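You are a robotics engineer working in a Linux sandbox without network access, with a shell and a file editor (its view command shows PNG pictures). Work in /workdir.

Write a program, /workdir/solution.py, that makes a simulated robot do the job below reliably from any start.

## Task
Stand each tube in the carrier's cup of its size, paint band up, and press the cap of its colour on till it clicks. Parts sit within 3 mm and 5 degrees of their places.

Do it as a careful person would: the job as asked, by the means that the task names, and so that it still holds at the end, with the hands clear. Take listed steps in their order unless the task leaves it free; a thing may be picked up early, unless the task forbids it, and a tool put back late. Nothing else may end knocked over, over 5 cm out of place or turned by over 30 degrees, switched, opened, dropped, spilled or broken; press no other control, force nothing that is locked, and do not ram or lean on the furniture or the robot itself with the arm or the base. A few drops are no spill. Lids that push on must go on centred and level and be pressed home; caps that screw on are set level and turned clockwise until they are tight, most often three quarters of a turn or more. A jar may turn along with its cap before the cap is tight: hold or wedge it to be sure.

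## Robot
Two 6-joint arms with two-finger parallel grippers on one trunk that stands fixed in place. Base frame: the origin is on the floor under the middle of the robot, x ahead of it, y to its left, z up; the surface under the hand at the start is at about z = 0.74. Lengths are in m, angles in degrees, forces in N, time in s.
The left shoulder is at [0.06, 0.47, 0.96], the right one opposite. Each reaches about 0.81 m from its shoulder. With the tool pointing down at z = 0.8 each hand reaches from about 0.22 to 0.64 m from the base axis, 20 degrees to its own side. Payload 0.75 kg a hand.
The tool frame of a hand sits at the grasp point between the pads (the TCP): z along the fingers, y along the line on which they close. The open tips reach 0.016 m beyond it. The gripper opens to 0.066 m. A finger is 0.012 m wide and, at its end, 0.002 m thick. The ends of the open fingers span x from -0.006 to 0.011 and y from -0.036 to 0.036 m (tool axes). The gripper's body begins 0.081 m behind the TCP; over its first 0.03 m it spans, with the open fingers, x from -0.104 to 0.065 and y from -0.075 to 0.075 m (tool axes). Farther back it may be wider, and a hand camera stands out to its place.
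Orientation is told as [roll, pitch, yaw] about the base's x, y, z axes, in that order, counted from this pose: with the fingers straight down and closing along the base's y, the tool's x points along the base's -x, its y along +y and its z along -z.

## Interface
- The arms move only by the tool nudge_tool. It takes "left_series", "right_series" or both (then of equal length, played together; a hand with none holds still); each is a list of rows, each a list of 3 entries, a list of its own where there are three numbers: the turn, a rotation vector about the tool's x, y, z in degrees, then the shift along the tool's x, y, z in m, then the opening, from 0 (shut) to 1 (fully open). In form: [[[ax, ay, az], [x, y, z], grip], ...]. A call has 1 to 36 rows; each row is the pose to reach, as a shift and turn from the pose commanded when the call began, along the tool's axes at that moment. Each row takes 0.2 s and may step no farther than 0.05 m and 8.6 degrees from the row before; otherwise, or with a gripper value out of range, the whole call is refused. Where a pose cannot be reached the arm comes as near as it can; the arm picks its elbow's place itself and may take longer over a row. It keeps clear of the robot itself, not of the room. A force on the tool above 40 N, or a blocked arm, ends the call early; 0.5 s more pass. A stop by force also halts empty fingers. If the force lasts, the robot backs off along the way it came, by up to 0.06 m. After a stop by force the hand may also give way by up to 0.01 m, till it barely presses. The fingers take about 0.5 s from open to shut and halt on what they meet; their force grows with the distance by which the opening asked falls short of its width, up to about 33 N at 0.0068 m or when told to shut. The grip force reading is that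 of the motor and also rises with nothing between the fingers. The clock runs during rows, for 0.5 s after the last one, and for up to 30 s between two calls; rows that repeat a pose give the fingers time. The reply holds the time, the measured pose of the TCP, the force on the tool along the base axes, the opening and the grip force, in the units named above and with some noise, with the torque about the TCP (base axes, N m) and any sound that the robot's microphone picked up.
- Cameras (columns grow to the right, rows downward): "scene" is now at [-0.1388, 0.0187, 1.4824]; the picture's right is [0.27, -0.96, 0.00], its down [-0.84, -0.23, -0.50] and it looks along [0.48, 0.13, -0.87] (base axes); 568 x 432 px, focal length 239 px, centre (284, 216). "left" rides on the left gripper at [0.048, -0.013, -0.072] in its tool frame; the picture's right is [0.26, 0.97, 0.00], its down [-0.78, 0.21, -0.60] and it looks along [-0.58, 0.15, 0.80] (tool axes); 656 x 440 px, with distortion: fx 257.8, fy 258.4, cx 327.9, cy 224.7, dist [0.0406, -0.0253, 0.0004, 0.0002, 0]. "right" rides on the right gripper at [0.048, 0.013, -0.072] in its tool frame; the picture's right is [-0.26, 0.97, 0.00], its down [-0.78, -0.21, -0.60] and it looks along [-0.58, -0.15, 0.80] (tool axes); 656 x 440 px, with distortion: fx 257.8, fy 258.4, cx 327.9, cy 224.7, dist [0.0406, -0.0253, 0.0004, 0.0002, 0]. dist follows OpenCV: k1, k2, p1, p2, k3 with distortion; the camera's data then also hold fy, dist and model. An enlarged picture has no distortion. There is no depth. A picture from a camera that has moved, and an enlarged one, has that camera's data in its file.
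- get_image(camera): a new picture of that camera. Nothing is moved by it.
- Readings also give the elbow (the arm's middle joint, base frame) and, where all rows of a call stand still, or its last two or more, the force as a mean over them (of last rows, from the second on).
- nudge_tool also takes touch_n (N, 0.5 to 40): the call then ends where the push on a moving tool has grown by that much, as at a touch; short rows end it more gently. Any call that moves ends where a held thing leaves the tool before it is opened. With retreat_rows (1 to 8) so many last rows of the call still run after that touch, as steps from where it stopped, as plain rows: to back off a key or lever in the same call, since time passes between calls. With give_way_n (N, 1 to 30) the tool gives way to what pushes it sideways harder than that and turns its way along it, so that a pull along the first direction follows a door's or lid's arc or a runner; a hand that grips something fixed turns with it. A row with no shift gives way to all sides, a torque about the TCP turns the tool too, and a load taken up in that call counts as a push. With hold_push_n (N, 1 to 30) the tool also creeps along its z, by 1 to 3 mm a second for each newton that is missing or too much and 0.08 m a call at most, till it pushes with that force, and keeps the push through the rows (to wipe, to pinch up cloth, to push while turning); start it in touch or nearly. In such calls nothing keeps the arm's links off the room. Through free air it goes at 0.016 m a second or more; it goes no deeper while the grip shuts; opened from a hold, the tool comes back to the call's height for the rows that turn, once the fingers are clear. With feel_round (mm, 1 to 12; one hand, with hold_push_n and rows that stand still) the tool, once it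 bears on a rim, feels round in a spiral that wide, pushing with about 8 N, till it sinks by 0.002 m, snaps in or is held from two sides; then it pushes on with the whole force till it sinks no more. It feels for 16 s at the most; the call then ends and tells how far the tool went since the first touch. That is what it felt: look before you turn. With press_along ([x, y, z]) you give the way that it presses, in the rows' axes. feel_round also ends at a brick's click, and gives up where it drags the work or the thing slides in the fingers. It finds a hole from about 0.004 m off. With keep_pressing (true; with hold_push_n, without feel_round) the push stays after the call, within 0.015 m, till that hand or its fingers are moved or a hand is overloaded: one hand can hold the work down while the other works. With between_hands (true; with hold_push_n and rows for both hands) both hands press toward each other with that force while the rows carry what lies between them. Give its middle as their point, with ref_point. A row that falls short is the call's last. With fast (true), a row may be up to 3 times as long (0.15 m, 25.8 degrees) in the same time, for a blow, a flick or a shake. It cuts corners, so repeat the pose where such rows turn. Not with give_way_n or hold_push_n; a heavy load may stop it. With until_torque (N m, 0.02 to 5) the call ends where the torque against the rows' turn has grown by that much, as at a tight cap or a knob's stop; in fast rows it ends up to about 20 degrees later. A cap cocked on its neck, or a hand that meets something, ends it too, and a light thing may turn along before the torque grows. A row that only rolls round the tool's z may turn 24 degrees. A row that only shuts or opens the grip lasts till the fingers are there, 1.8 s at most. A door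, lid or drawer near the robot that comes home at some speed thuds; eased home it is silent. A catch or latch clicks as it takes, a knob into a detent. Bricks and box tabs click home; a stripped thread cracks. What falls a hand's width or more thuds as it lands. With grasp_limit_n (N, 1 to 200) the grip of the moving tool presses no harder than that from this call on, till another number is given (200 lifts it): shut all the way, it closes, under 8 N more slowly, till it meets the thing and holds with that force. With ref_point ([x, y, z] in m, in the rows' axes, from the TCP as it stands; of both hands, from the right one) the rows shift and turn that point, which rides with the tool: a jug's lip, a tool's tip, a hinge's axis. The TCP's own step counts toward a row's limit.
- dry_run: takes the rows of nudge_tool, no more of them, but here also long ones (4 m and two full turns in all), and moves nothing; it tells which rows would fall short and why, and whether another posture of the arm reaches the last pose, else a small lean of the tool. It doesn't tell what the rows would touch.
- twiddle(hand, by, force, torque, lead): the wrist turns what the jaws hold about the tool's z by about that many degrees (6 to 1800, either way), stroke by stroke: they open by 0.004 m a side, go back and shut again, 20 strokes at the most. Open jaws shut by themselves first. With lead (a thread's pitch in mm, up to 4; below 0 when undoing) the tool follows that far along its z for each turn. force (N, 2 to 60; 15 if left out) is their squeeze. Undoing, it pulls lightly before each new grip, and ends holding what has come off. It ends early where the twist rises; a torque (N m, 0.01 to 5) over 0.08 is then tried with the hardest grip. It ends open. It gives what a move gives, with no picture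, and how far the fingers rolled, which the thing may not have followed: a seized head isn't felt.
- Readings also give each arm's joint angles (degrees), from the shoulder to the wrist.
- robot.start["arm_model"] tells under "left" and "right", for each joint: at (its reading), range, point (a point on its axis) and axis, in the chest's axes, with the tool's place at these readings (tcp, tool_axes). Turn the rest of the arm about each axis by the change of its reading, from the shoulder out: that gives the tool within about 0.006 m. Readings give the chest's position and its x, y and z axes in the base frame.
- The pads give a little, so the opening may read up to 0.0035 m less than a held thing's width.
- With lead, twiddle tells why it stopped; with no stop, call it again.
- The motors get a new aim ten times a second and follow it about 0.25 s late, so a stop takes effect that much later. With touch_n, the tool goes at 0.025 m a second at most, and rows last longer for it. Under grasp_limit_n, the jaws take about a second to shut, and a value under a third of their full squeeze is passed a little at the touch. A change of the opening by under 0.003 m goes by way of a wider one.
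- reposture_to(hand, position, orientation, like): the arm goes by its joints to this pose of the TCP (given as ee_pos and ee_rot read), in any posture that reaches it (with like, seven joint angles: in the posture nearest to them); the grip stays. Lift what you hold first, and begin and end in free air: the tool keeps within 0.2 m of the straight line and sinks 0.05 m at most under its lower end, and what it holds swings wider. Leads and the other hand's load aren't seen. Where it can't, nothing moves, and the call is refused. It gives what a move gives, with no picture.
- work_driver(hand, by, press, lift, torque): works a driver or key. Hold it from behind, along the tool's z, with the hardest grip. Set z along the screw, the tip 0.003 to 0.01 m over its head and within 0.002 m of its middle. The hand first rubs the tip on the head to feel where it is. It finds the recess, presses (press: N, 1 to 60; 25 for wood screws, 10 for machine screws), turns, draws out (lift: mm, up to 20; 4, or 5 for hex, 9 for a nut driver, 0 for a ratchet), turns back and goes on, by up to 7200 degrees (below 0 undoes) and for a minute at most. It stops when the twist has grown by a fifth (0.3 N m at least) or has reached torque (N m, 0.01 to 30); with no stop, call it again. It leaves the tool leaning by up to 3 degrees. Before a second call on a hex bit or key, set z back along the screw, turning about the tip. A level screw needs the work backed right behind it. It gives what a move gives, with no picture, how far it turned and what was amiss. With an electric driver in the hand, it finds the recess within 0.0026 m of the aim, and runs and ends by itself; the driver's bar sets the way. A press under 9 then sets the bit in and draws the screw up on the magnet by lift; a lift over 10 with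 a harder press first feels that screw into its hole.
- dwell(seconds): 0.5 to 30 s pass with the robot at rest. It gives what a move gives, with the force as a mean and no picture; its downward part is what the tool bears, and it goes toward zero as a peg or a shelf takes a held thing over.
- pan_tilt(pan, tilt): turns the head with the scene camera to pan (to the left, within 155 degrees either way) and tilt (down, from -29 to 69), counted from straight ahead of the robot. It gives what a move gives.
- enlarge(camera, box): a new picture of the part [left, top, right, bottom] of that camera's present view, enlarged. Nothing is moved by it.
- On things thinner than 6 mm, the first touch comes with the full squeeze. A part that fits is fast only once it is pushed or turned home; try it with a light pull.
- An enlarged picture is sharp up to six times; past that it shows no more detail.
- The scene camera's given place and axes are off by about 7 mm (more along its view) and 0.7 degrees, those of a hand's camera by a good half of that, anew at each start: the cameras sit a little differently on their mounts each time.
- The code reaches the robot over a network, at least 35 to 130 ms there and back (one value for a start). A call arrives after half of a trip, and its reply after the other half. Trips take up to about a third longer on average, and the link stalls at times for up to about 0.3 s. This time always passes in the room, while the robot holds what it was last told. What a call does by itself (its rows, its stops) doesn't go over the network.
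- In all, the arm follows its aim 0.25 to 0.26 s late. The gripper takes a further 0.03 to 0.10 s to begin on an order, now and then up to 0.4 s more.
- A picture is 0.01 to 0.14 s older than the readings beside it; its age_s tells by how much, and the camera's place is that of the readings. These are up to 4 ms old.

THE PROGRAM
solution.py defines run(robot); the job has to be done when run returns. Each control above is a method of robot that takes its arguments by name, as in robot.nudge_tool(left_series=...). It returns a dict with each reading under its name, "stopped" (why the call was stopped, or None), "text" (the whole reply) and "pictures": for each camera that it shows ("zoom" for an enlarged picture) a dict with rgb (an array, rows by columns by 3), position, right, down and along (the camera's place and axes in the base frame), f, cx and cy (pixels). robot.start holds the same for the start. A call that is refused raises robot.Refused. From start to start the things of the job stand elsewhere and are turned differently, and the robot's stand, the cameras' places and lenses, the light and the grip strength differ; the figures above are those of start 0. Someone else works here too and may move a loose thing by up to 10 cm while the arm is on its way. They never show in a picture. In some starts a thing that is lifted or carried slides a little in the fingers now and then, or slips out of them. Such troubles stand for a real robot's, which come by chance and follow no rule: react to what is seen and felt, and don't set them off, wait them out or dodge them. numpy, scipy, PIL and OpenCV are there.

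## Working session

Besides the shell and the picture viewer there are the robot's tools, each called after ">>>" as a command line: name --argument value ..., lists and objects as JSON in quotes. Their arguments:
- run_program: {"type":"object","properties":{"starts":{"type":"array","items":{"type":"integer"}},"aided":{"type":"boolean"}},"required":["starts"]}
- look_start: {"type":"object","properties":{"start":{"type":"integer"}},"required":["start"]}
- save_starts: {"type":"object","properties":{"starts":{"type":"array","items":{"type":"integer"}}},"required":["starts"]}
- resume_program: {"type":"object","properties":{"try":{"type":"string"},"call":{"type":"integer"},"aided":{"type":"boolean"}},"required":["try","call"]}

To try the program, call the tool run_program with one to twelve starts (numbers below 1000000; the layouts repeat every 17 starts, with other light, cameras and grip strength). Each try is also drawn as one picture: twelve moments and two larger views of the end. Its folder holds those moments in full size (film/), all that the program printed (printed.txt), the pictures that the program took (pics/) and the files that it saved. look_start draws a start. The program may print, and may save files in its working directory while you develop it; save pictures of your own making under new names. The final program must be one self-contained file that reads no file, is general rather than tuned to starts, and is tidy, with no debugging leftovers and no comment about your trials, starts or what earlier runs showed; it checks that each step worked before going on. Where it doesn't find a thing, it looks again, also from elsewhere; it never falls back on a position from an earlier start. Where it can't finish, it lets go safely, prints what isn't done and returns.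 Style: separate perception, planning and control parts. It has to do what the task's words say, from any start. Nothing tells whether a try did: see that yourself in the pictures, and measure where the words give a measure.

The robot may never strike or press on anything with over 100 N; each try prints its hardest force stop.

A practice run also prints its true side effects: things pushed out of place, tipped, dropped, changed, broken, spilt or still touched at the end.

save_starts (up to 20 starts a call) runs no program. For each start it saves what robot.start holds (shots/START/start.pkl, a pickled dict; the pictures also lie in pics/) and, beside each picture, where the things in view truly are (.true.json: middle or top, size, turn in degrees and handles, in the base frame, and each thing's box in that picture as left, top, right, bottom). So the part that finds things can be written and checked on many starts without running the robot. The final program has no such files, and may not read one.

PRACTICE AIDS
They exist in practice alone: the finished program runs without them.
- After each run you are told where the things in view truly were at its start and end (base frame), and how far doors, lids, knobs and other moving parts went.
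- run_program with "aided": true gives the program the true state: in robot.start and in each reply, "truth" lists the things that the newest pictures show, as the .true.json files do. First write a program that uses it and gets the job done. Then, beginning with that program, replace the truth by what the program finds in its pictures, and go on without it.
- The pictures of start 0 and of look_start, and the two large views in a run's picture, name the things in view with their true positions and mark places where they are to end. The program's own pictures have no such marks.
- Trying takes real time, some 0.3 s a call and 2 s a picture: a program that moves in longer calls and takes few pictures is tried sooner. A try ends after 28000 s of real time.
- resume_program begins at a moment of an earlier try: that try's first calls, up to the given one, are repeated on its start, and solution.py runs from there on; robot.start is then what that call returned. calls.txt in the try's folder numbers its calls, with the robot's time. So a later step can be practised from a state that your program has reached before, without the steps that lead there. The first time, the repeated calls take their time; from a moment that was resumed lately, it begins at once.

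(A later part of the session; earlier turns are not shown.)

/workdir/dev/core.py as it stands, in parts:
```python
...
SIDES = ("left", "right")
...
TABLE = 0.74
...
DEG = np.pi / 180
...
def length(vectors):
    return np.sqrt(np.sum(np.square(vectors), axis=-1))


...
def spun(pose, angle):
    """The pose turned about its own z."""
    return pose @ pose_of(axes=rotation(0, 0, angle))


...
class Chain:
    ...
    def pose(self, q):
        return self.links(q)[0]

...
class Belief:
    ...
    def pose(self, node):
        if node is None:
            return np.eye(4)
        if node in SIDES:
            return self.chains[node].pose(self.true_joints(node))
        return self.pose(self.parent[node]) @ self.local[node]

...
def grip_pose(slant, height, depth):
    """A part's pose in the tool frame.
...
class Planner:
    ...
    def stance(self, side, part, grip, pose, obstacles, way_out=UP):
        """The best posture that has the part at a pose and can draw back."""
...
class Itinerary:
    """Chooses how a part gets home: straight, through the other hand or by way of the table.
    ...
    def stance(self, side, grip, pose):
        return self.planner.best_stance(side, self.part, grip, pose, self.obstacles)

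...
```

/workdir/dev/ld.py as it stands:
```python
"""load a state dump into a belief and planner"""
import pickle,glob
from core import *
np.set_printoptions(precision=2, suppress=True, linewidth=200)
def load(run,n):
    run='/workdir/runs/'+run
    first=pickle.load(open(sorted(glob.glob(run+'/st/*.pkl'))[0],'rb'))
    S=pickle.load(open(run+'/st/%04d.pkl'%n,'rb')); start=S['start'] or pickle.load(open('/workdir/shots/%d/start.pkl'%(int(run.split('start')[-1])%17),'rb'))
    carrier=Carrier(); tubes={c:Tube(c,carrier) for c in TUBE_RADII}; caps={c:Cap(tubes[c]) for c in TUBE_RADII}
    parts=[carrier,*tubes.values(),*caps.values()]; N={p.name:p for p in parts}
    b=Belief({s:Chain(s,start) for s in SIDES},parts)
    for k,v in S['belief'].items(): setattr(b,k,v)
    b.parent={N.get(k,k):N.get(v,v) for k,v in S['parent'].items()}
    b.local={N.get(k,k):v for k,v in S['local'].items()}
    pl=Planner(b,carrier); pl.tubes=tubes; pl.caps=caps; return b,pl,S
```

>>> run_program --starts '[200,201,202,203,204,205,206,207]' --aided true

```text
start 200: the program ran to its end; ended at 849 s after 854 calls; force stops 0; side effects: none; picture: runs/048_start200/film.png
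truly, at the start (base frame, m): tube carrier middle [0.515, 0.009, 0.763], turned -9.0 degrees; yellow banded tube middle [0.49, 0.392, 0.766], turned -90.0 degrees; red banded tube middle [0.49, 0.264, 0.77], turned -90.0 degrees; blue banded tube middle [0.49, 0.456, 0.773], turned -90.0 degrees; green banded tube middle [0.49, 0.328, 0.777], turned -90.0 degrees; end cap middle [0.619, -0.122, 0.75], turned 39.0 degrees; end cap middle [0.518, -0.171, 0.75], turned -17.0 degrees; end cap middle [0.391, -0.127, 0.75], turned 174.0 degrees; end cap middle [0.558, -0.261, 0.75], turned -15.0 degrees
truly, at the end (base frame, m): tube carrier middle [0.516, 0.009, 0.763], turned -9.0 degrees; yellow banded tube middle [0.439, 0.016, 0.838], turned 39.0 degrees; red banded tube middle [0.477, 0.021, 0.813], turned -119.0 degrees; blue banded tube middle [0.546, 0.01, 0.813], turned 141.0 degrees; green banded tube middle [0.62, -0.001, 0.813], turned -76.0 degrees; end cap middle [0.619, -0.122, 0.75], turned 39.0 degrees; end cap middle [0.477, 0.022, 0.871], turned 33.0 degrees; end cap middle [0.546, 0.01, 0.871], turned 106.0 degrees; end cap middle [0.62, -0.001, 0.871], turned -77.0 degrees
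Setback: practice drop
Setback: practice drop
Setback: the blue cap isn't seen where it was
Setback: practice drop
Setback: practice drop
Not done: yellow tube, yellow cap

start 201: the program ran to its end; ended at 1028 s after 1042 calls; force stops 0; side effects: none; picture: runs/048_start201/film.png
truly, at the start (base frame, m): tube carrier middle [0.492, -0.067, 0.763], turned 136.0 degrees; yellow banded tube middle [0.39, 0.242, 0.766], turned -90.0 degrees; red banded tube middle [0.39, 0.114, 0.77], turned -90.0 degrees; blue banded tube middle [0.39, 0.306, 0.773], turned -90.0 degrees; green banded tube middle [0.39, 0.178, 0.777], turned -90.0 degrees; end cap middle [0.309, -0.191, 0.75], turned 12.0 degrees; end cap middle [0.305, -0.1, 0.75], turned 112.0 degrees; end cap middle [0.416, -0.297, 0.75], turned 176.0 degrees; end cap middle [0.494, -0.255, 0.75], turned -7.0 degrees
truly, at the end (base frame, m): tube carrier middle [0.492, -0.067, 0.763], turned 136.0 degrees; yellow banded tube middle [0.717, 0.044, 0.75], turned -168.0 degrees; red banded tube middle [0.516, -0.099, 0.813], turned 94.0 degrees; blue banded tube middle [0.466, -0.051, 0.813], turned 83.0 degrees; green banded tube middle [0.412, 0.002, 0.813], turned 59.0 degrees; end cap middle [0.258, -0.254, 0.75], turned 16.0 degrees; end cap middle [0.516, -0.099, 0.871], turned -27.0 degrees; end cap middle [0.466, -0.051, 0.871], turned -39.0 degrees; end cap middle [0.412, 0.002, 0.871], turned 95.0 degrees
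Setback: practice drop
Setback: there is no way to take the yellow tube to its place
Setback: there is no way to take the yellow tube to its place
Setback: practice drop
Setback: the red tube isn't seen where it was
Setback: practice drop
Setback: practice drop
Setback: the left arm was stopped: stopped (left hand): the held thing left the tool; the commanded pose is now the measured one
Setback: there is no way to take the yellow tube to its place
Setback: there is no way to take the yellow tube to its place
Setback: there is no way to take the yellow tube to its place
Setback: there is no way to take the yellow tube to its place
Setback: there is no way to take the yellow tube to its place
Setback: there is no way to take the yellow tube to its place
Setback: there is no way to take the yellow tube to its place
Setback: there is no way to take the yellow tube to its place
Setback: there is no way to take the yellow tube to its place
Not done: yellow tube, yellow cap

start 202: the program ran to its end; ended at 977 s after 1029 calls; force stops 0; side effects: ship tube yellow was dropped, not set down; ship tube green was dropped, not set down; ship tube red was dropped, not set down; ship tube blue was dropped, not set down; picture: runs/048_start202/film.png
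truly, at the start (base frame, m): tube carrier middle [0.571, 0.064, 0.763], turned -124.0 degrees; yellow banded tube middle [0.49, 0.392, 0.766], turned -90.0 degrees; red banded tube middle [0.49, 0.264, 0.77], turned -90.0 degrees; blue banded tube middle [0.49, 0.456, 0.773], turned -90.0 degrees; green banded tube middle [0.49, 0.328, 0.777], turned -90.0 degrees; end cap middle [0.57, -0.153, 0.75], turned -156.0 degrees; end cap middle [0.493, -0.247, 0.75], turned -53.0 degrees; end cap middle [0.39, -0.043, 0.75], turned 8.0 degrees; end cap middle [0.49, -0.416, 0.75], turned -137.0 degrees
truly, at the end (base frame, m): tube carrier middle [0.571, 0.064, 0.763], turned -124.0 degrees; yellow banded tube middle [0.635, 0.147, 0.813], turned -138.0 degrees; red banded tube middle [0.599, 0.094, 0.813], turned 133.0 degrees; blue banded tube middle [0.559, 0.036, 0.813], turned 102.0 degrees; green banded tube middle [0.673, -0.064, 0.758], turned -151.0 degrees; end cap middle [0.635, 0.147, 0.871], turned 148.0 degrees; end cap middle [0.599, 0.094, 0.871], turned 12.0 degrees; end cap middle [0.559, 0.036, 0.871], turned 61.0 degrees; end cap middle [0.49, -0.416, 0.75], turned -137.0 degrees
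Setback: practice drop
Setback: practice drop
Setback: practice drop
Setback: practice drop
Setback: there is no way to take the green tube to its place
Setback: there is no way to take the green tube to its place
Setback: there is no way to take the green tube to its place
Setback: there is no way to take the green tube to its place
Setback: there is no way to take the green tube to its place
Setback: there is no way to take the green tube to its place
Setback: there is no way to take the green tube to its place
Setback: there is no way to take the green tube to its place
Setback: there is no way to take the green tube to its place
Setback: there is no way to take the green tube to its place
Setback: there is no way to take the green tube to its place
Not done: green tube, green cap

start 203: the program ran to its end; ended at 874 s after 966 calls; force stops 0; side effects: none; picture: runs/048_start203/film.png
truly, at the start (base frame, m): tube carrier middle [0.601, -0.112, 0.763], turned 142.0 degrees; yellow banded tube middle [0.44, 0.242, 0.766], turned -90.0 degrees; red banded tube middle [0.44, 0.114, 0.77], turned -90.0 degrees; blue banded tube middle [0.44, 0.306, 0.773], turned -90.0 degrees; green banded tube middle [0.44, 0.178, 0.777], turned -90.0 degrees; end cap middle [0.415, -0.404, 0.75], turned -38.0 degrees; end cap middle [0.457, -0.327, 0.75], turned -70.0 degrees; end cap middle [0.414, -0.178, 0.75], turned -160.0 degrees; end cap middle [0.373, 0.006, 0.75], turned 9.0 degrees
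truly, at the end (base frame, m): tube carrier middle [0.602, -0.111, 0.763], turned 142.0 degrees; yellow banded tube middle [0.681, -0.181, 0.813], turned -45.0 degrees; red banded tube middle [0.629, -0.141, 0.813], turned 5.0 degrees; blue banded tube middle [0.574, -0.098, 0.813], turned 150.0 degrees; green banded tube middle [0.515, -0.052, 0.813], turned 40.0 degrees; end cap middle [0.681, -0.181, 0.871], turned -165.0 degrees; end cap middle [0.629, -0.141, 0.871], turned 73.0 degrees; end cap middle [0.574, -0.098, 0.871], turned -48.0 degrees; end cap middle [0.515, -0.052, 0.871], turned 2.0 degrees
Setback: practice drop
Setback: the yellow tube isn't seen where it was
Setback: practice drop
Setback: practice drop
Setback: practice drop
All tubes stand and all caps clicked.

start 204: the program ran to its end; ended at 741 s after 809 calls; force stops 0; side effects: none; picture: runs/048_start204/film.png
truly, at the start (base frame, m): tube carrier middle [0.391, 0.06, 0.763], turned -93.0 degrees; yellow banded tube middle [0.34, 0.392, 0.766], turned -90.0 degrees; red banded tube middle [0.34, 0.264, 0.77], turned -90.0 degrees; blue banded tube middle [0.34, 0.456, 0.773], turned -90.0 degrees; green banded tube middle [0.34, 0.328, 0.777], turned -90.0 degrees; end cap middle [0.335, -0.129, 0.75], turned 92.0 degrees; end cap middle [0.383, -0.328, 0.75], turned 136.0 degrees; end cap middle [0.283, -0.054, 0.75], turned -11.0 degrees; end cap middle [0.533, -0.067, 0.75], turned 142.0 degrees
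truly, at the end (base frame, m): tube carrier middle [0.391, 0.061, 0.763], turned -93.0 degrees; yellow banded tube middle [0.817, 0.174, 0.75], turned 172.0 degrees; red banded tube middle [0.399, 0.1, 0.813], turned -141.0 degrees; blue banded tube middle [0.395, 0.03, 0.813], turned -166.0 degrees; green banded tube middle [0.392, -0.045, 0.813], turned 130.0 degrees; end cap middle [0.335, -0.129, 0.75], turned 92.0 degrees; end cap middle [0.399, 0.1, 0.871], turned -26.0 degrees; end cap middle [0.395, 0.03, 0.871], turned -24.0 degrees; end cap middle [0.392, -0.045, 0.871], turned 149.0 degrees
Setback: practice drop
Setback: practice drop
Setback: practice drop
Setback: practice drop
Setback: there is no way to take the yellow tube to its place
Setback: there is no way to take the yellow tube to its place
Setback: there is no way to take the yellow tube to its place
Setback: there is no way to take the yellow tube to its place
Setback: there is no way to take the yellow tube to its place
Setback: there is no way to take the yellow tube to its place
Setback: there is no way to take the yellow tube to its place
Setback: there is no way to take the yellow tube to its place
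Setback: there is no way to take the yellow tube to its place
Setback: there is no way to take the yellow tube to its place
Setback: there is no way to take the yellow tube to its place
Not done: yellow tube, yellow cap

start 205: the program ran to its end; ended at 894 s after 997 calls; force stops 0; side effects: none; picture: runs/048_start205/film.png
truly, at the start (base frame, m): tube carrier middle [0.524, 0.045, 0.763], turned 9.0 degrees; yellow banded tube middle [0.49, 0.392, 0.766], turned -90.0 degrees; red banded tube middle [0.49, 0.264, 0.77], turned -90.0 degrees; blue banded tube middle [0.49, 0.456, 0.773], turned -90.0 degrees; green banded tube middle [0.49, 0.328, 0.777], turned -90.0 degrees; end cap middle [0.513, -0.096, 0.75], turned -36.0 degrees; end cap middle [0.433, -0.069, 0.75], turned -14.0 degrees; end cap middle [0.423, -0.214, 0.75], turned 63.0 degrees; end cap middle [0.39, -0.149, 0.75], turned -85.0 degrees
truly, at the end (base frame, m): tube carrier middle [0.525, 0.045, 0.763], turned 9.0 degrees; yellow banded tube middle [0.42, 0.034, 0.813], turned -20.0 degrees; red banded tube middle [0.484, 0.045, 0.813], turned -125.0 degrees; blue banded tube middle [0.553, 0.055, 0.813], turned -149.0 degrees; green banded tube middle [0.627, 0.067, 0.813], turned 99.0 degrees; end cap middle [0.42, 0.034, 0.871], turned 2.0 degrees; end cap middle [0.484, 0.045, 0.871], turned 5.0 degrees; end cap middle [0.553, 0.055, 0.871], turned 73.0 degrees; end cap middle [0.627, 0.067, 0.871], turned -58.0 degrees
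Setback: practice drop
Setback: practice drop
Setback: practice drop
Setback: practice drop
All tubes stand and all caps clicked.

start 206: the program ran to its end; ended at 1087 s after 1060 calls; force stops 0; side effects: none; picture: runs/048_start206/film.png
truly, at the start (base frame, m): tube carrier middle [0.548, 0.013, 0.763], turned -176.0 degrees; yellow banded tube middle [0.34, 0.342, 0.766], turned -90.0 degrees; red banded tube middle [0.34, 0.214, 0.77], turned -90.0 degrees; blue banded tube middle [0.34, 0.406, 0.773], turned -90.0 degrees; green banded tube middle [0.34, 0.278, 0.777], turned -90.0 degrees; end cap middle [0.345, -0.178, 0.75], turned 99.0 degrees; end cap middle [0.342, -0.117, 0.75], turned -44.0 degrees; end cap middle [0.29, -0.419, 0.75], turned 140.0 degrees; end cap middle [0.363, -0.292, 0.75], turned 124.0 degrees
truly, at the end (base frame, m): tube carrier middle [0.548, 0.013, 0.763], turned -176.0 degrees; yellow banded tube middle [0.653, 0.015, 0.813], turned 69.0 degrees; red banded tube middle [0.588, 0.01, 0.813], turned 163.0 degrees; blue banded tube middle [0.518, 0.005, 0.813], turned -133.0 degrees; green banded tube middle [0.444, -0.001, 0.813], turned -176.0 degrees; end cap middle [0.653, 0.015, 0.871], turned -88.0 degrees; end cap middle [0.588, 0.01, 0.871], turned -52.0 degrees; end cap middle [0.518, 0.005, 0.871], turned 45.0 degrees; end cap middle [0.444, -0.001, 0.871], turned -62.0 degrees
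Setback: practice drop
Setback: practice drop
Setback: practice drop
Setback: practice drop
Not done: red tube, red cap

start 207: the program ran to its end; ended at 1102 s after 1147 calls; force stops 0; side effects: none; picture: runs/048_start207/film.png
truly, at the start (base frame, m): tube carrier middle [0.534, -0.013, 0.763], turned -177.0 degrees; yellow banded tube middle [0.39, 0.342, 0.766], turned -90.0 degrees; red banded tube middle [0.39, 0.214, 0.77], turned -90.0 degrees; blue banded tube middle [0.39, 0.406, 0.773], turned -90.0 degrees; green banded tube middle [0.39, 0.278, 0.777], turned -90.0 degrees; end cap middle [0.365, -0.272, 0.75], turned 3.0 degrees; end cap middle [0.325, 0.089, 0.75], turned 157.0 degrees; end cap middle [0.438, -0.216, 0.75], turned 90.0 degrees; end cap middle [0.468, -0.288, 0.75], turned -145.0 degrees
truly, at the end (base frame, m): tube carrier middle [0.535, -0.014, 0.763], turned -177.0 degrees; yellow banded tube middle [0.64, -0.014, 0.813], turned -18.0 degrees; red banded tube middle [0.575, -0.018, 0.813], turned -150.0 degrees; blue banded tube middle [0.505, -0.021, 0.813], turned 161.0 degrees; green banded tube middle [0.431, -0.025, 0.813], turned 136.0 degrees; end cap middle [0.64, -0.014, 0.871], turned 11.0 degrees; end cap middle [0.575, -0.018, 0.871], turned 70.0 degrees; end cap middle [0.505, -0.021, 0.871], turned -120.0 degrees; end cap middle [0.431, -0.025, 0.871], turned 20.0 degrees
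Setback: practice drop
Setback: the yellow tube isn't seen where it was
Setback: the yellow tube isn't seen where it was
Setback: practice drop
Setback: the left arm was stopped: stopped (left hand): the held thing left the tool; the commanded pose is now the measured one
Setback: practice drop
Setback: practice drop
All tubes stand and all caps clicked.
```

```bash
cd /workdir/dev; for s in 200 206; do echo == $s; grep -n "DROP\|note \|search \|MOVED\|missing\|overlook\|inspect" ../runs/048_start$s/out.txt | sed -n '9,200p' | cut -c1-170; done
```

```text
== 200
22:   search green cap True [ 548.54 -276.61  750.3 ] err [ -9.46 -15.61   0.3 ] tilt 0/0.0
64:     72 right blue cap missing WIDE n 60 share 0.62 sur 0.8 innov [-0.94  2.03 -0.3 ] err [-3.63 -8.25  0.35] tilt 0/0.0
108:   ## DROP 121 green tube [583. 323. 854.]
109:123 [120s cpu 21] note green tube practice drop
118:   search green tube True [596.17 300.35 766.83] err [ 8.17 -2.65 -5.17] tilt 104/104.0
280:   ## DROP 364 blue tube [644. 157. 963.]
282:366 [353s cpu 38] note blue tube practice drop
290:   search blue tube True [716.96 307.34 753.26] err [ 6.96 -2.66 -1.74] tilt 90/90.2
359:   ## MOVED 470 blue cap [0.391, -0.127, 0.75] -> [0.422, -0.173, 0.751] -176.0 0
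361:   ## MOVED 471 blue cap [0.422, -0.173, 0.751] -> [0.439, -0.197, 0.75] -175.0 0
364:     472 right blue cap missing WIDE n 63 share 0.10 sur 2.9 innov [  8.62 -11.83  10.19] err [-47.82  65.41   0.23] tilt 0/0.1
365:   search blue cap False  
366:473 [449s cpu 49] note blue cap the blue cap isn't seen where it was
378:   search blue cap True [ 439.27 -202.8   750.3 ] err [ 0.27 -5.8   0.3 ] tilt 0/0.0
454:   ## DROP 582 red tube [521. 222. 835.]
456:584 [539s cpu 57] note red tube practice drop
463:   search red tube True [529.42  65.36 749.27] err [ 5.42 -3.64 -3.73] tilt 90/89.7
601:   ## DROP 763 yellow tube [413.  27. 960.]
603:765 [703s cpu 68] note yellow tube practice drop
609:   search yellow tube False  
611:     777 scene red tube missing WIDE n 100 share 0.60 sur 0.3 innov [-0.39  0.17 -0.31] err [ 1.88 -3.87 -0.01] tilt 0/0.2
612:   search red tube False  
615:     780 scene blue tube missing WIDE n 109 share 0.45 sur 0.2 innov [-0.35 -0.21  0.33] err [ 1.8  -4.32  0.06] tilt 0/0.1
616:   search blue tube False  
620:   search yellow tube False  
621:   search red tube False  
622:   search blue tube False  
623:   search yellow tube False  
624:   search red tube False  
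625:   search blue tube False  
626:798 [777s cpu 103] overlook left 
627:   search yellow tube False  
628:   search red tube False  
629:   search blue tube False  
630:803 [785s cpu 105] overlook left 
631:   search yellow tube False  
632:   search red tube True [479.29  17.25 811.7 ] err [ 2.29 -3.75 -1.3 ] tilt 0/1.3
634:   search blue tube True [548.58   5.97 812.5 ] err [ 2.58 -4.03 -0.5 ] tilt 0/1.3
638:806 [793s cpu 108] overlook left 
639:   search yellow tube False  
640:810 [799s cpu 109] overlook left 
641:   search yellow tube False  
642:815 [804s cpu 109] overlook left 
643:   search yellow tube False  
644:818 [809s cpu 110] overlook left 
645:   search yellow tube False  
646:822 [813s cpu 110] overlook right 
647:   search yellow tube False  
648:831 [824s cpu 112] overlook right 
649:   search yellow tube False  
650:834 [828s cpu 112] overlook right 
651:   search yellow tube False  
652:838 [832s cpu 113] overlook right 
653:   search yellow tube False  
654:843 [837s cpu 113] overlook right 
655:   search yellow tube False  
656:846 [840s cpu 113] overlook right 
657:   search yellow tube False  
== 206
22:   search green cap True [ 356.78 -307.61  750.3 ] err [ -6.22 -15.61   0.3 ] tilt 0/0.0
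89:   ## DROP 134 yellow tube [340. 341. 874.]
91:136 [130s cpu 21] note yellow tube practice drop
97:   search yellow tube True [339.22 339.86 763.04] err [ 3.22 -2.14 -2.96] tilt 90/89.9
289:   ## DROP 402 red tube [608. 133. 918.]
291:404 [386s cpu 48] note red tube practice drop
298:   search red tube True [664.66 124.08 748.98] err [ 6.66 -1.92 -4.02] tilt 90/90.3
448:   ## DROP 628 blue tube [521.   3. 959.]
449:630 [600s cpu 68] note blue tube practice drop
457:     642 scene red tube missing WIDE n 102 share 0.63 sur 0.6 innov [-0.13 -0.81  0.28] err [ 2.91 -0.77 -0.46] tilt 0/0.6
458:   search red tube False  
459:   search blue tube True [520.91   3.25 811.35] err [ 2.91 -1.75 -1.65] tilt 0/1.2
465:   search red tube True [614.75   8.24 810.25] err [26.75 -1.76 -2.75] tilt 0/0.7
469:     653 scene red cap missing WIDE n 51 share 0.86 sur 5.1 innov [ -7.18   0.43 -10.28] err [24.38 -2.07 -1.37] tilt 0/0.6
470:   search red cap True [607.45   8.11 857.07] err [ 19.45  -1.89 -13.93] tilt 0/1.8
545:   ## DROP 749 green tube [379. 175. 830.]
546:751 [725s cpu 84] note green tube practice drop
555:     762 scene red tube missing WIDE n 108 share 0.41 sur 0.6 innov [-4.67  0.62  2.95] err [22.67 -0.97  0.55] tilt 0/1.5
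556:   search red tube False  
558:   search green tube True [384.09  60.08 753.26] err [ 5.09 -0.92 -4.74] tilt 90/89.9
563:   search red tube False  
564:   search red tube False  
565:779 [766s cpu 99] overlook left 
566:   search red tube False  
567:784 [779s cpu 103] overlook left 
568:   search red tube False  
569:787 [786s cpu 105] overlook left 
570:   search red tube False  
571:791 [791s cpu 106] overlook left 
572:   search red tube False  
573:796 [796s cpu 106] overlook left 
574:   search red tube False  
575:799 [800s cpu 107] overlook left 
576:   search red tube False  
577:803 [804s cpu 107] overlook right 
578:   search red tube False  
579:812 [817s cpu 111] overlook right 
580:   search red tube False  
581:815 [824s cpu 111] overlook right 
582:   search red tube False  
583:819 [828s cpu 112] overlook right 
584:   search red tube False  
585:824 [833s cpu 112] overlook right 
586:   search red tube False  
587:827 [837s cpu 113] overlook right 
588:   search red tube False  
712:     990 scene yellow tube missing WIDE n 96 share 0.54 sur 0.1 innov [0.02 0.02 0.29] err [1.95 0.23 0.01] tilt 0/0.2
713:   search yellow tube False  
714:   search red tube False  
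719:   search yellow tube False  
720:   search red tube False  
721:   search yellow tube False  
722:   search red tube False  
723:1004 [1090s cpu 146] overlook left 
724:   search yellow tube True [656.44  15.17 812.84] err [ 3.44  0.17 -0.16] tilt 0/0.8
726:   search red tube False  
728:1009 [1106s cpu 152] overlook left 
729:   search red tube False  
730:1012 [1114s cpu 153] overlook left 
731:   search red tube False  
732:1016 [1118s cpu 154] overlook left 
733:   search red tube False  
734:1021 [1124s cpu 154] overlook left 
735:   search red tube False  
736:1024 [1127s cpu 155] overlook left 
737:   search red tube False  
738:1028 [1132s cpu 155] overlook right 
739:   search red tube False  
740:1037 [1144s cpu 159] overlook right 
741:   search red tube False  
742:1040 [1150s cpu 159] overlook right 
743:   search red tube False  
744:1044 [1154s cpu 159] overlook right 
745:   search red tube False  
746:1049 [1158s cpu 160] overlook right 
747:   search red tube False  
748:1052 [1162s cpu 160] overlook right 
749:   search red tube False  
```

```bash
cd /workdir/dev; cat ends.py; python3 ends.py 048
```

```text
"""montage of the last close-up of the carrier in each try"""
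import sys,glob,json,numpy as np
from PIL import Image,ImageDraw
runs=sorted(glob.glob('/workdir/runs/%s*'%sys.argv[1])); M=Image.new('RGB',(4*426,((len(runs)+3)//4)*324))
for i,r in enumerate(runs):
    fs=sorted(glob.glob(r+'/pics/*.png'),key=lambda f:int(f.split('/')[-1].split('_')[0]))
    k=max(j for j,f in enumerate(fs) if f.endswith('scene.png'))
    im=Image.open(fs[k+1]).convert('RGB').resize((426,324),Image.LANCZOS); ImageDraw.Draw(im).text((4,4),r.split('/')[-1],fill=(255,255,0))
    M.paste(im,(i%4*426,i//4*324))
M.save('/workdir/dev/ends.png')
```

View /workdir/dev/ends.png

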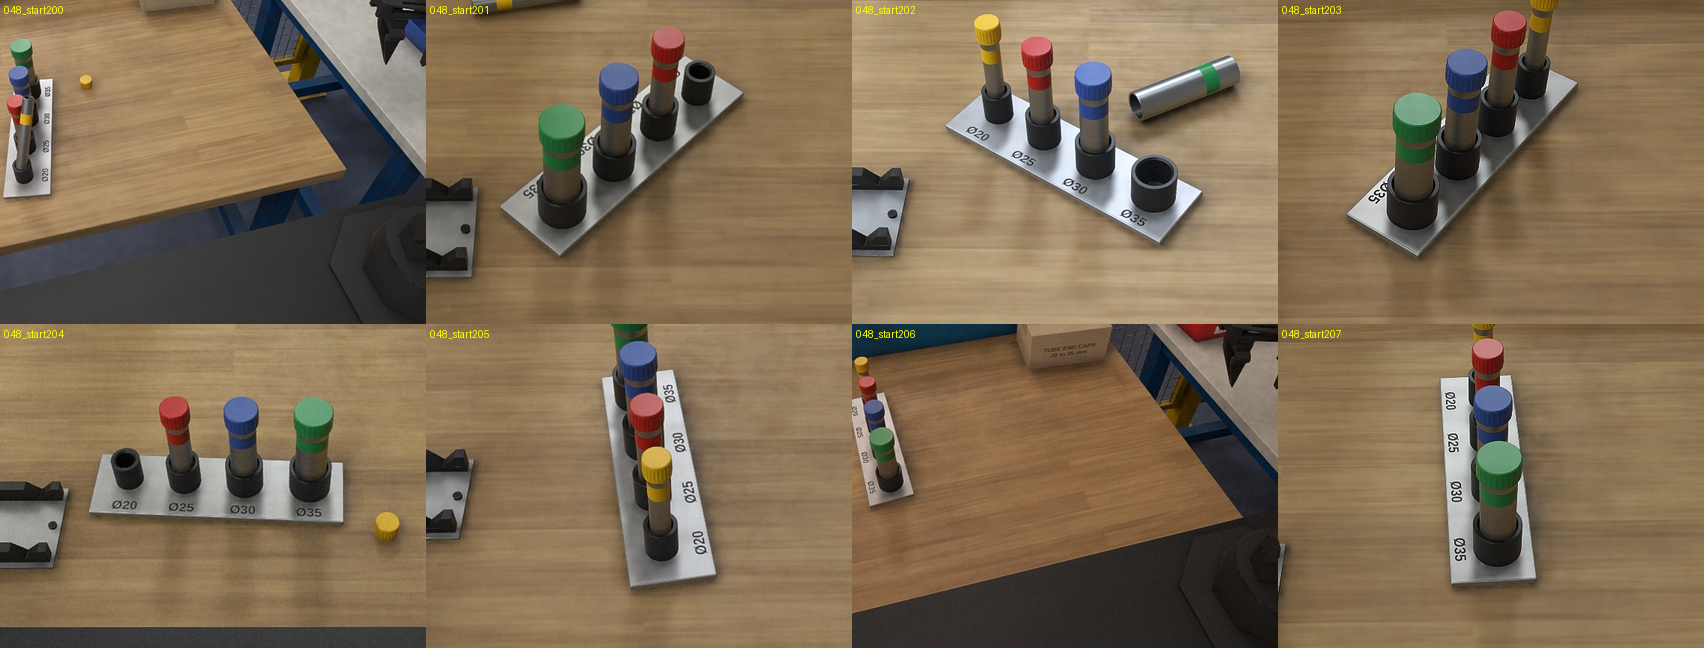

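```bash
cd /workdir/dev; sed -n 300,449p src/a_base.py; for s in 201 202 204; do grep -n "DROP\|note \|search .*True\|inspect" ../runs/048_start$s/out.txt | sed -n '10,24p' | cut -c1-150; ls ../runs/048_start$s/st | tr '\n' ' '; echo; done
```

```text
    def __init__(self, tube):
        self.name, self.colour, self.mate = tube.colour + " cap", tube.colour, tube
        self.radius = tube.radius + 0.003
        self.seat = pose_of((tube.half - self.depth + self.half) * UP)

    def outline(self, eye):
        end = self.half - self.bevel
        return np.vstack(silhouette(eye, self.radius, -end, end, self.colour))


class Carrier:
    """Its frame lies on the table under the row of cups, x along the row."""

    name = "carrier"
    cups = {"yellow": -0.1055, "red": -0.040, "blue": 0.0303, "green": 0.1057}
    wall, floor, rim = 0.0063, 0.008, 0.045
    corners = np.array([[-0.1445, -0.0468, 0.0075], [0.1445, -0.0468, 0.0075],
                        [0.1445, 0.0351, 0.0075], [-0.1445, 0.0351, 0.0075]])

    def cylinders(self, pose):
        half = (self.rim - self.floor) / 2
        return [np.r_[carry(pose, (x, 0, self.floor + half)), pose[:3, 2], half,
                      TUBE_RADII[colour] + self.wall] for colour, x in self.cups.items()]

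    def outline(self, eye):
        edges = []
        for colour, x in self.cups.items():
            cup = np.vstack(silhouette(eye - (x, 0, 0), TUBE_RADII[colour] + self.wall,
                                       self.floor, self.rim, "black"))
            cup[:, 0] += x
            edges.append(cup)
        for start, end in zip(self.corners, np.roll(self.corners, -1, axis=0)):
            outward = np.cross(unit(end - start), UP)
            drop = start[2] * UP * (outward @ (eye - start) > 0)
            edges.append(straight_edge(start - drop, end - drop, outward, "grey", 0.006))
        return np.vstack(edges)


# The robot's own deck overhangs the table's near edge; a huge cylinder stands in for it.
DECK = np.r_[0.185 - 100, 0, TABLE, UP, 0.095, 100]
PAD_X = 0.0025
FINGER = np.vstack(
    [rod((PAD_X + spread * 0.002, 0.002, 0.013), (0.005 + spread * 0.019, 0.012, -0.05),
         0.003, 0.011) for spread in (-1, 0, 1)]
    + [rod((x, 0.012, -0.06), (x, 0.012, -0.07), 0.013, 0.013) for x in (-0.008, 0.014)])
PALM = np.vstack([
    rod((0, -0.062, -0.093), (0, 0.062, -0.093), 0.022, 0.022),
    rod((0, 0, -0.115), (0, 0, -0.2), 0.03, 0.036),
    rod((-0.03, 0, -0.116), (-0.06, 0, -0.116), 0.018, 0.018),
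    rod((-0.07, 0, -0.113), (-0.088, 0, -0.106), 0.026, 0.026)])


class Chain:
    """Kinematics and shape of one arm, from the robot's own model of it."""

    def __init__(self, side, start):
        model = start["arm_model"][side]
        points = np.array(model["point"])
        self.sign = 1 if side == "left" else -1
        self.shoulder = points[1] + start["chest position"]
        upper = points[3] - points[1]
        self.upper, self.fore = length(upper), length(points[5] - points[3])
        self.hand = length(model["tcp"] - points[5])
        self.crank = np.arccos(upper[2] / self.upper) - model["at"][1] * DEG
        self.low, self.high = np.delete(model["range"], 2, axis=0).T * DEG
        tool = read_pose(start, side)
        self.camera = inverse(tool) @ picture_pose(start["pictures"][side])
        housing = self.camera[:3, 3] - 0.013 * self.camera[:3, 2]
        stalk = rod(housing, housing * (0.5, 1, 1), 0.013, 0.008)
        self.body = np.vstack([PALM, stalk])

    def links(self, q):
        """The tool's pose, and each joint's axis and a point on it."""
        base = rotation(0, 0, -self.sign * q[0])
        rise = q[1] + self.crank
        elbow = self.shoulder + self.upper * base @ (np.sin(rise), 0, np.cos(rise))
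        fore = base @ rotation(0, q[1] + q[2], 0)
        wrist = elbow + self.fore * fore[:, 2]
        hand = fore @ rotation(0, 0, -self.sign * q[3]) @ rotation(0, q[4], 0)
        tool = pose_of(wrist + self.hand * hand[:, 2],
                       hand @ rotation(0, 0, -self.sign * q[5]))
        axes = np.array([-self.sign * UP, base[:, 1], base[:, 1], -self.sign * fore[:, 2],
                         hand[:, 1], -self.sign * hand[:, 2]])
        return tool, axes, np.array([self.shoulder] * 2 + [elbow] + [wrist] * 3)

    def pose(self, q):
        return self.links(q)[0]

    def jacobian(self, q):
        """Twists about the base's origin, one column for each joint."""
        _, axes, points = self.links(q)
        return np.hstack([np.cross(points, axes), axes]).T

    def torques(self, q, load):
        """The pull of gravity on each joint, in N m."""
        tool, axes, points = self.links(q)
        shoulder, elbow, wrist, tip = points[1], points[2], points[3], tool[:3, 3]
        weights = ((2, 0.8, (shoulder + 2 * elbow) / 3), (3, 0.75, (elbow + wrist) / 2),
                   (6, 0.75, (wrist + tip) / 2), (6, load, tip))
        torques = np.zeros(6)
        for joints, mass, centre in weights:
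            levers = np.sum(np.cross(UP, centre - points) * axes, axis=1)
            torques[:joints] += 9.81 * mass * levers[:joints]
        return torques

    def postures(self, pose):
        """The joint angles that give the pose, whatever the joints' ranges."""
        wrist = pose[:3, 3] - self.hand * pose[:3, 2] - self.shoulder
        reach = length(wrist)
        if not 0.1 < reach < self.upper + self.fore:
            return []
        upper, fore = self.upper, self.fore
        swing = np.arctan2(wrist[1], wrist[0])
        lift = (np.arccos(wrist[2] / reach) - self.crank
                - np.arccos((upper ** 2 + reach ** 2 - fore ** 2) / (2 * upper * reach)))
        bend = self.crank + np.arccos((reach ** 2 - upper ** 2 - fore ** 2) / (2 * upper * fore))
        rest = (rotation(0, 0, swing) @ rotation(0, lift + bend, 0)).T @ pose[:3, :3]
        return [np.array([-self.sign * swing, lift, bend,
                          -self.sign * np.arctan2(way * rest[1, 2], way * rest[0, 2]),
                          way * np.arccos(np.clip(rest[2, 2], -1, 1)),
                          -self.sign * np.arctan2(way * rest[2, 1], -way * rest[2, 0])])
                for way in (1, -1)]

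    def margin(self, q):
        return min(np.min(q - self.low), np.min(self.high - q))

    def balls(self, q, opening):
        """The fingers, and the rest of the hand and the arm, as balls."""
        tool, _, points = self.links(q)
        shoulder, elbow, wrist = points[1:4]
        finger = FINGER + (0, opening / 2, 0, 0)
        fingers = carry_balls(tool, np.vstack([finger, finger * (1, -1, 1, 1)]))
        forearm = unit(elbow - wrist)
        return fingers, np.vstack([
            carry_balls(tool, self.body),
            rod(wrist + 0.03 * forearm, wrist + 0.09 * forearm, 0.042, 0.05),
            rod(wrist + 0.13 * forearm, elbow, 0.033, 0.04),
            rod(elbow, shoulder, 0.05, 0.06)])


def read_pose(reply, side):
    turn = Rotation.from_euler("xyz", reply[side + "_ee_rot"], degrees=True)
    return pose_of(reply[side + "_ee_pos"], turn.as_matrix() @ FINGERS_DOWN)


def picture_pose(picture):
    axes = np.array([picture["right"], picture["down"], picture["along"]]).T
    return pose_of(picture["position"], Rotation.from_matrix(axes).as_matrix())


117:   ## DROP 165 yellow tube [508. -75. 934.]
118:167 [175s cpu 24] note yellow tube practice drop
124:   search yellow tube True [715.92  47.32 750.58] err [-1.08  3.32  0.58] tilt 90/90.1
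135:186 [202s cpu 32] inspect yellow tube
139:191 [209s cpu 32] note yellow tube there is no way to take the yellow tube to its place
155:203 [224s cpu 39] inspect yellow tube
159:208 [230s cpu 39] note yellow tube there is no way to take the yellow tube to its place
189:   ## DROP 240 red tube [446. -13. 870.]
193:242 [264s cpu 47] note red tube practice drop
200:   search red tube True [ 275.46 -230.47  751.87] err [-0.54 -1.47 -1.13] tilt 90/89.8
207:   search yellow cap True [ 257.26 -255.01  750.3 ] err [-0.74 -1.01  0.3 ] tilt 0/0.0
238:   search red cap True [ 209.93 -215.72  750.29] err [ 2.93 -2.72  0.29] tilt 0/0.0
253:341 [353s cpu 63] note red tube the red tube isn't seen where it was
383:   ## DROP 507 green tube [398.  27. 891.]
384:509 [531s cpu 87] note green tube practice drop
0000.pkl 0102.pkl 0126.pkl 0157.pkl 0167.pkl 0186.pkl 0191.pkl 0203.pkl 0208.pkl 0220.pkl 0238.pkl 0242.pkl 0322.pkl 0341.pkl 0359.pkl 0405.pkl 0431.pkl 0479.pkl 0505.pkl 0509.pkl 0528.pkl 0545.pkl 0553.pkl 0574.pkl 0590.pkl 0608.pkl 0627.pkl 0672.pkl 0704.pkl 0751.pkl 0776.pkl 0822.pkl 0852.pkl 0899.pkl 0909.pkl 0919.pkl 0924.pkl 0934.pkl 0939.pkl 0949.pkl 0954.pkl 0964.pkl 0969.pkl 0979.pkl 0984.pkl 0994.pkl 0999.pkl 1009.pkl 1014.pkl 1024.pkl 1029.pkl 
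101:   ## DROP 124 yellow tube [559. 322. 872.]
103:126 [118s cpu 19] note yellow tube practice drop
109:   search yellow tube True [701.53 437.5  748.18] err [ 9.53 -0.5  -1.82] tilt 90/90.0
267:   ## DROP 355 blue tube [616. 371. 923.]
269:357 [336s cpu 39] note blue tube practice drop
277:   search blue tube True [714.68 410.11 752.55] err [12.68  0.11 -2.45] tilt 90/90.0
429:   ## DROP 583 red tube [583. 173. 896.]
431:585 [538s cpu 58] note red tube practice drop
438:   search red tube True [594.26 249.28 748.35] err [11.26  0.28 -4.65] tilt 90/89.6
594:   ## DROP 825 green tube [538. -39. 990.]
596:827 [771s cpu 75] note green tube practice drop
605:   search green tube True [681.38 -67.52 755.82] err [ 8.38 -3.52 -2.18] tilt 90/89.9
613:842 [788s cpu 77] inspect green tube
620:848 [796s cpu 77] note green tube there is no way to take the green tube to its place
636:859 [804s cpu 78] inspect green tube
0000.pkl 0096.pkl 0121.pkl 0126.pkl 0148.pkl 0170.pkl 0217.pkl 0242.pkl 0260.pkl 0284.pkl 0329.pkl 0352.pkl 0357.pkl 0375.pkl 0397.pkl 0427.pkl 0483.pkl 0505.pkl 0558.pkl 0581.pkl 0585.pkl 0601.pkl 0619.pkl 0668.pkl 0702.pkl 0723.pkl 0747.pkl 0795.pkl 0819.pkl 0827.pkl 0842.pkl 0848.pkl 0859.pkl 0865.pkl 0876.pkl 0882.pkl 0893.pkl 0899.pkl 0910.pkl 0916.pkl 0927.pkl 0933.pkl 0944.pkl 0950.pkl 0961.pkl 0967.pkl 0978.pkl 0984.pkl 0995.pkl 1001.pkl 1012.pkl 1018.pkl 
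107:   ## DROP 126 green tube [340. 327. 886.]
109:128 [140s cpu 29] note green tube practice drop
118:   search green tube True [342.53 328.09 774.65] err [ 2.53  0.09 -1.35] tilt 90/89.3
261:   ## DROP 302 blue tube [449. 141. 901.]
262:304 [296s cpu 46] note blue tube practice drop
270:   search blue tube True [519.89 121.12 752.66] err [ 4.89 -2.88 -2.34] tilt 90/90.0
420:   ## DROP 505 red tube [400.  97. 909.]
421:507 [458s cpu 61] note red tube practice drop
428:   search red tube True [399.69  97.24 811.77] err [ 0.69 -2.76 -1.23] tilt 0/1.0
530:   ## DROP 637 yellow tube [442. 299. 858.]
532:639 [570s cpu 69] note yellow tube practice drop
538:   search yellow tube True [823.24 170.   750.66] err [ 6.24 -4.    0.66] tilt 90/90.2
549:655 [587s cpu 74] inspect yellow tube
554:660 [591s cpu 74] note yellow tube there is no way to take the yellow tube to its place
570:669 [597s cpu 75] inspect yellow tube
0000.pkl 0104.pkl 0125.pkl 0128.pkl 0144.pkl 0161.pkl 0211.pkl 0237.pkl 0277.pkl 0298.pkl 0304.pkl 0322.pkl 0341.pkl 0387.pkl 0414.pkl 0466.pkl 0487.pkl 0507.pkl 0531.pkl 0553.pkl 0608.pkl 0633.pkl 0639.pkl 0655.pkl 0660.pkl 0669.pkl 0674.pkl 0683.pkl 0688.pkl 0697.pkl 0702.pkl 0711.pkl 0716.pkl 0725.pkl 0730.pkl 0739.pkl 0744.pkl 0753.pkl 0758.pkl 0767.pkl 0772.pkl 0781.pkl 0786.pkl 0795.pkl 0800.pkl 
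```

```bash
cd /workdir/dev; cat > t62.py <<'EOF'
from ld import *
import sys,time
for run,n,col in (('048_start201',186,'yellow'),('048_start202',859,'green'),('048_start204',655,'yellow')):
    b,pl,S=load(run,n); tube=pl.tubes[col]; pose=b.pose(tube); it=Itinerary(pl,tube)
    ch=b.chains['left']
    print(run,pose[:3,3],pose[:3,2],[round(length((pose[:3,3]-b.chains[s].shoulder)[:2]),3) for s in SIDES], ch.upper,ch.fore,ch.hand,ch.shoulder,ch.crank/DEG,ch.low/DEG,ch.high/DEG)
    for side in SIDES:
      res=[]
      for slant in range(20,161,10):
       for sg in (1,-1):
        for h in (-0.055,-0.04,-0.02,0,0.02,0.04,0.055):
          for roll in range(-70,71,10):
            grip=grip_pose(sg*slant*DEG,h,max(0.002,TABLE+0.02-pose[2,3])); down=np.arctan2(-pose[2,1],-pose[2,0])-np.arctan2(grip[2,1],grip[2,0])
            st=pl.stance(side,tube,grip,spun(pose,down+roll*DEG),it.obstacles)
            if st.cost<np.inf: res.append((abs(roll),sg*slant,h,round(st.q[2]/DEG),round(st.cost,1)))
      print('  ',side,len(res),sorted(res)[:14])
EOF
export OMP_NUM_THREADS=1 OPENBLAS_NUM_THREADS=1; time python3 t62.py
```

```text
048_start201 [0.72 0.05 0.75] [-0.22  0.98 -0.  ] [np.float64(0.78), np.float64(0.836)] 0.3059004576655615 0.2999710819395763 0.19975307256710723 [0.06 0.47 0.96] 11.22801109697867 [-175. -104.    2. -175. -105. -175.] [175.  70. 178. 175. 126. 175.]
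   left 0 []
   right 0 []
048_start202 [ 0.68 -0.07  0.76] [ 0.49 -0.87  0.  ] [np.float64(0.819), np.float64(0.739)] 0.30584746198064156 0.3000089831988369 0.19974979349175812 [0.06 0.47 0.96] 11.229998246764124 [-175. -104.    2. -175. -105. -175.] [175.  70. 178. 175. 126. 175.]
   left 0 []
   right 0 []
048_start204 [0.82 0.17 0.75] [-0.14 -0.99 -0.  ] [np.float64(0.821), np.float64(0.997)] 0.30585272599733354 0.29999089986197913 0.1997455130910329 [0.06 0.47 0.96] 11.21627752032822 [-175. -104.    2. -175. -105. -175.] [175.  70. 178. 175. 126. 175.]
   left 0 []
   right 0 []
real	0m1.384s
user	0m1.246s
sys	0m0.088s
```

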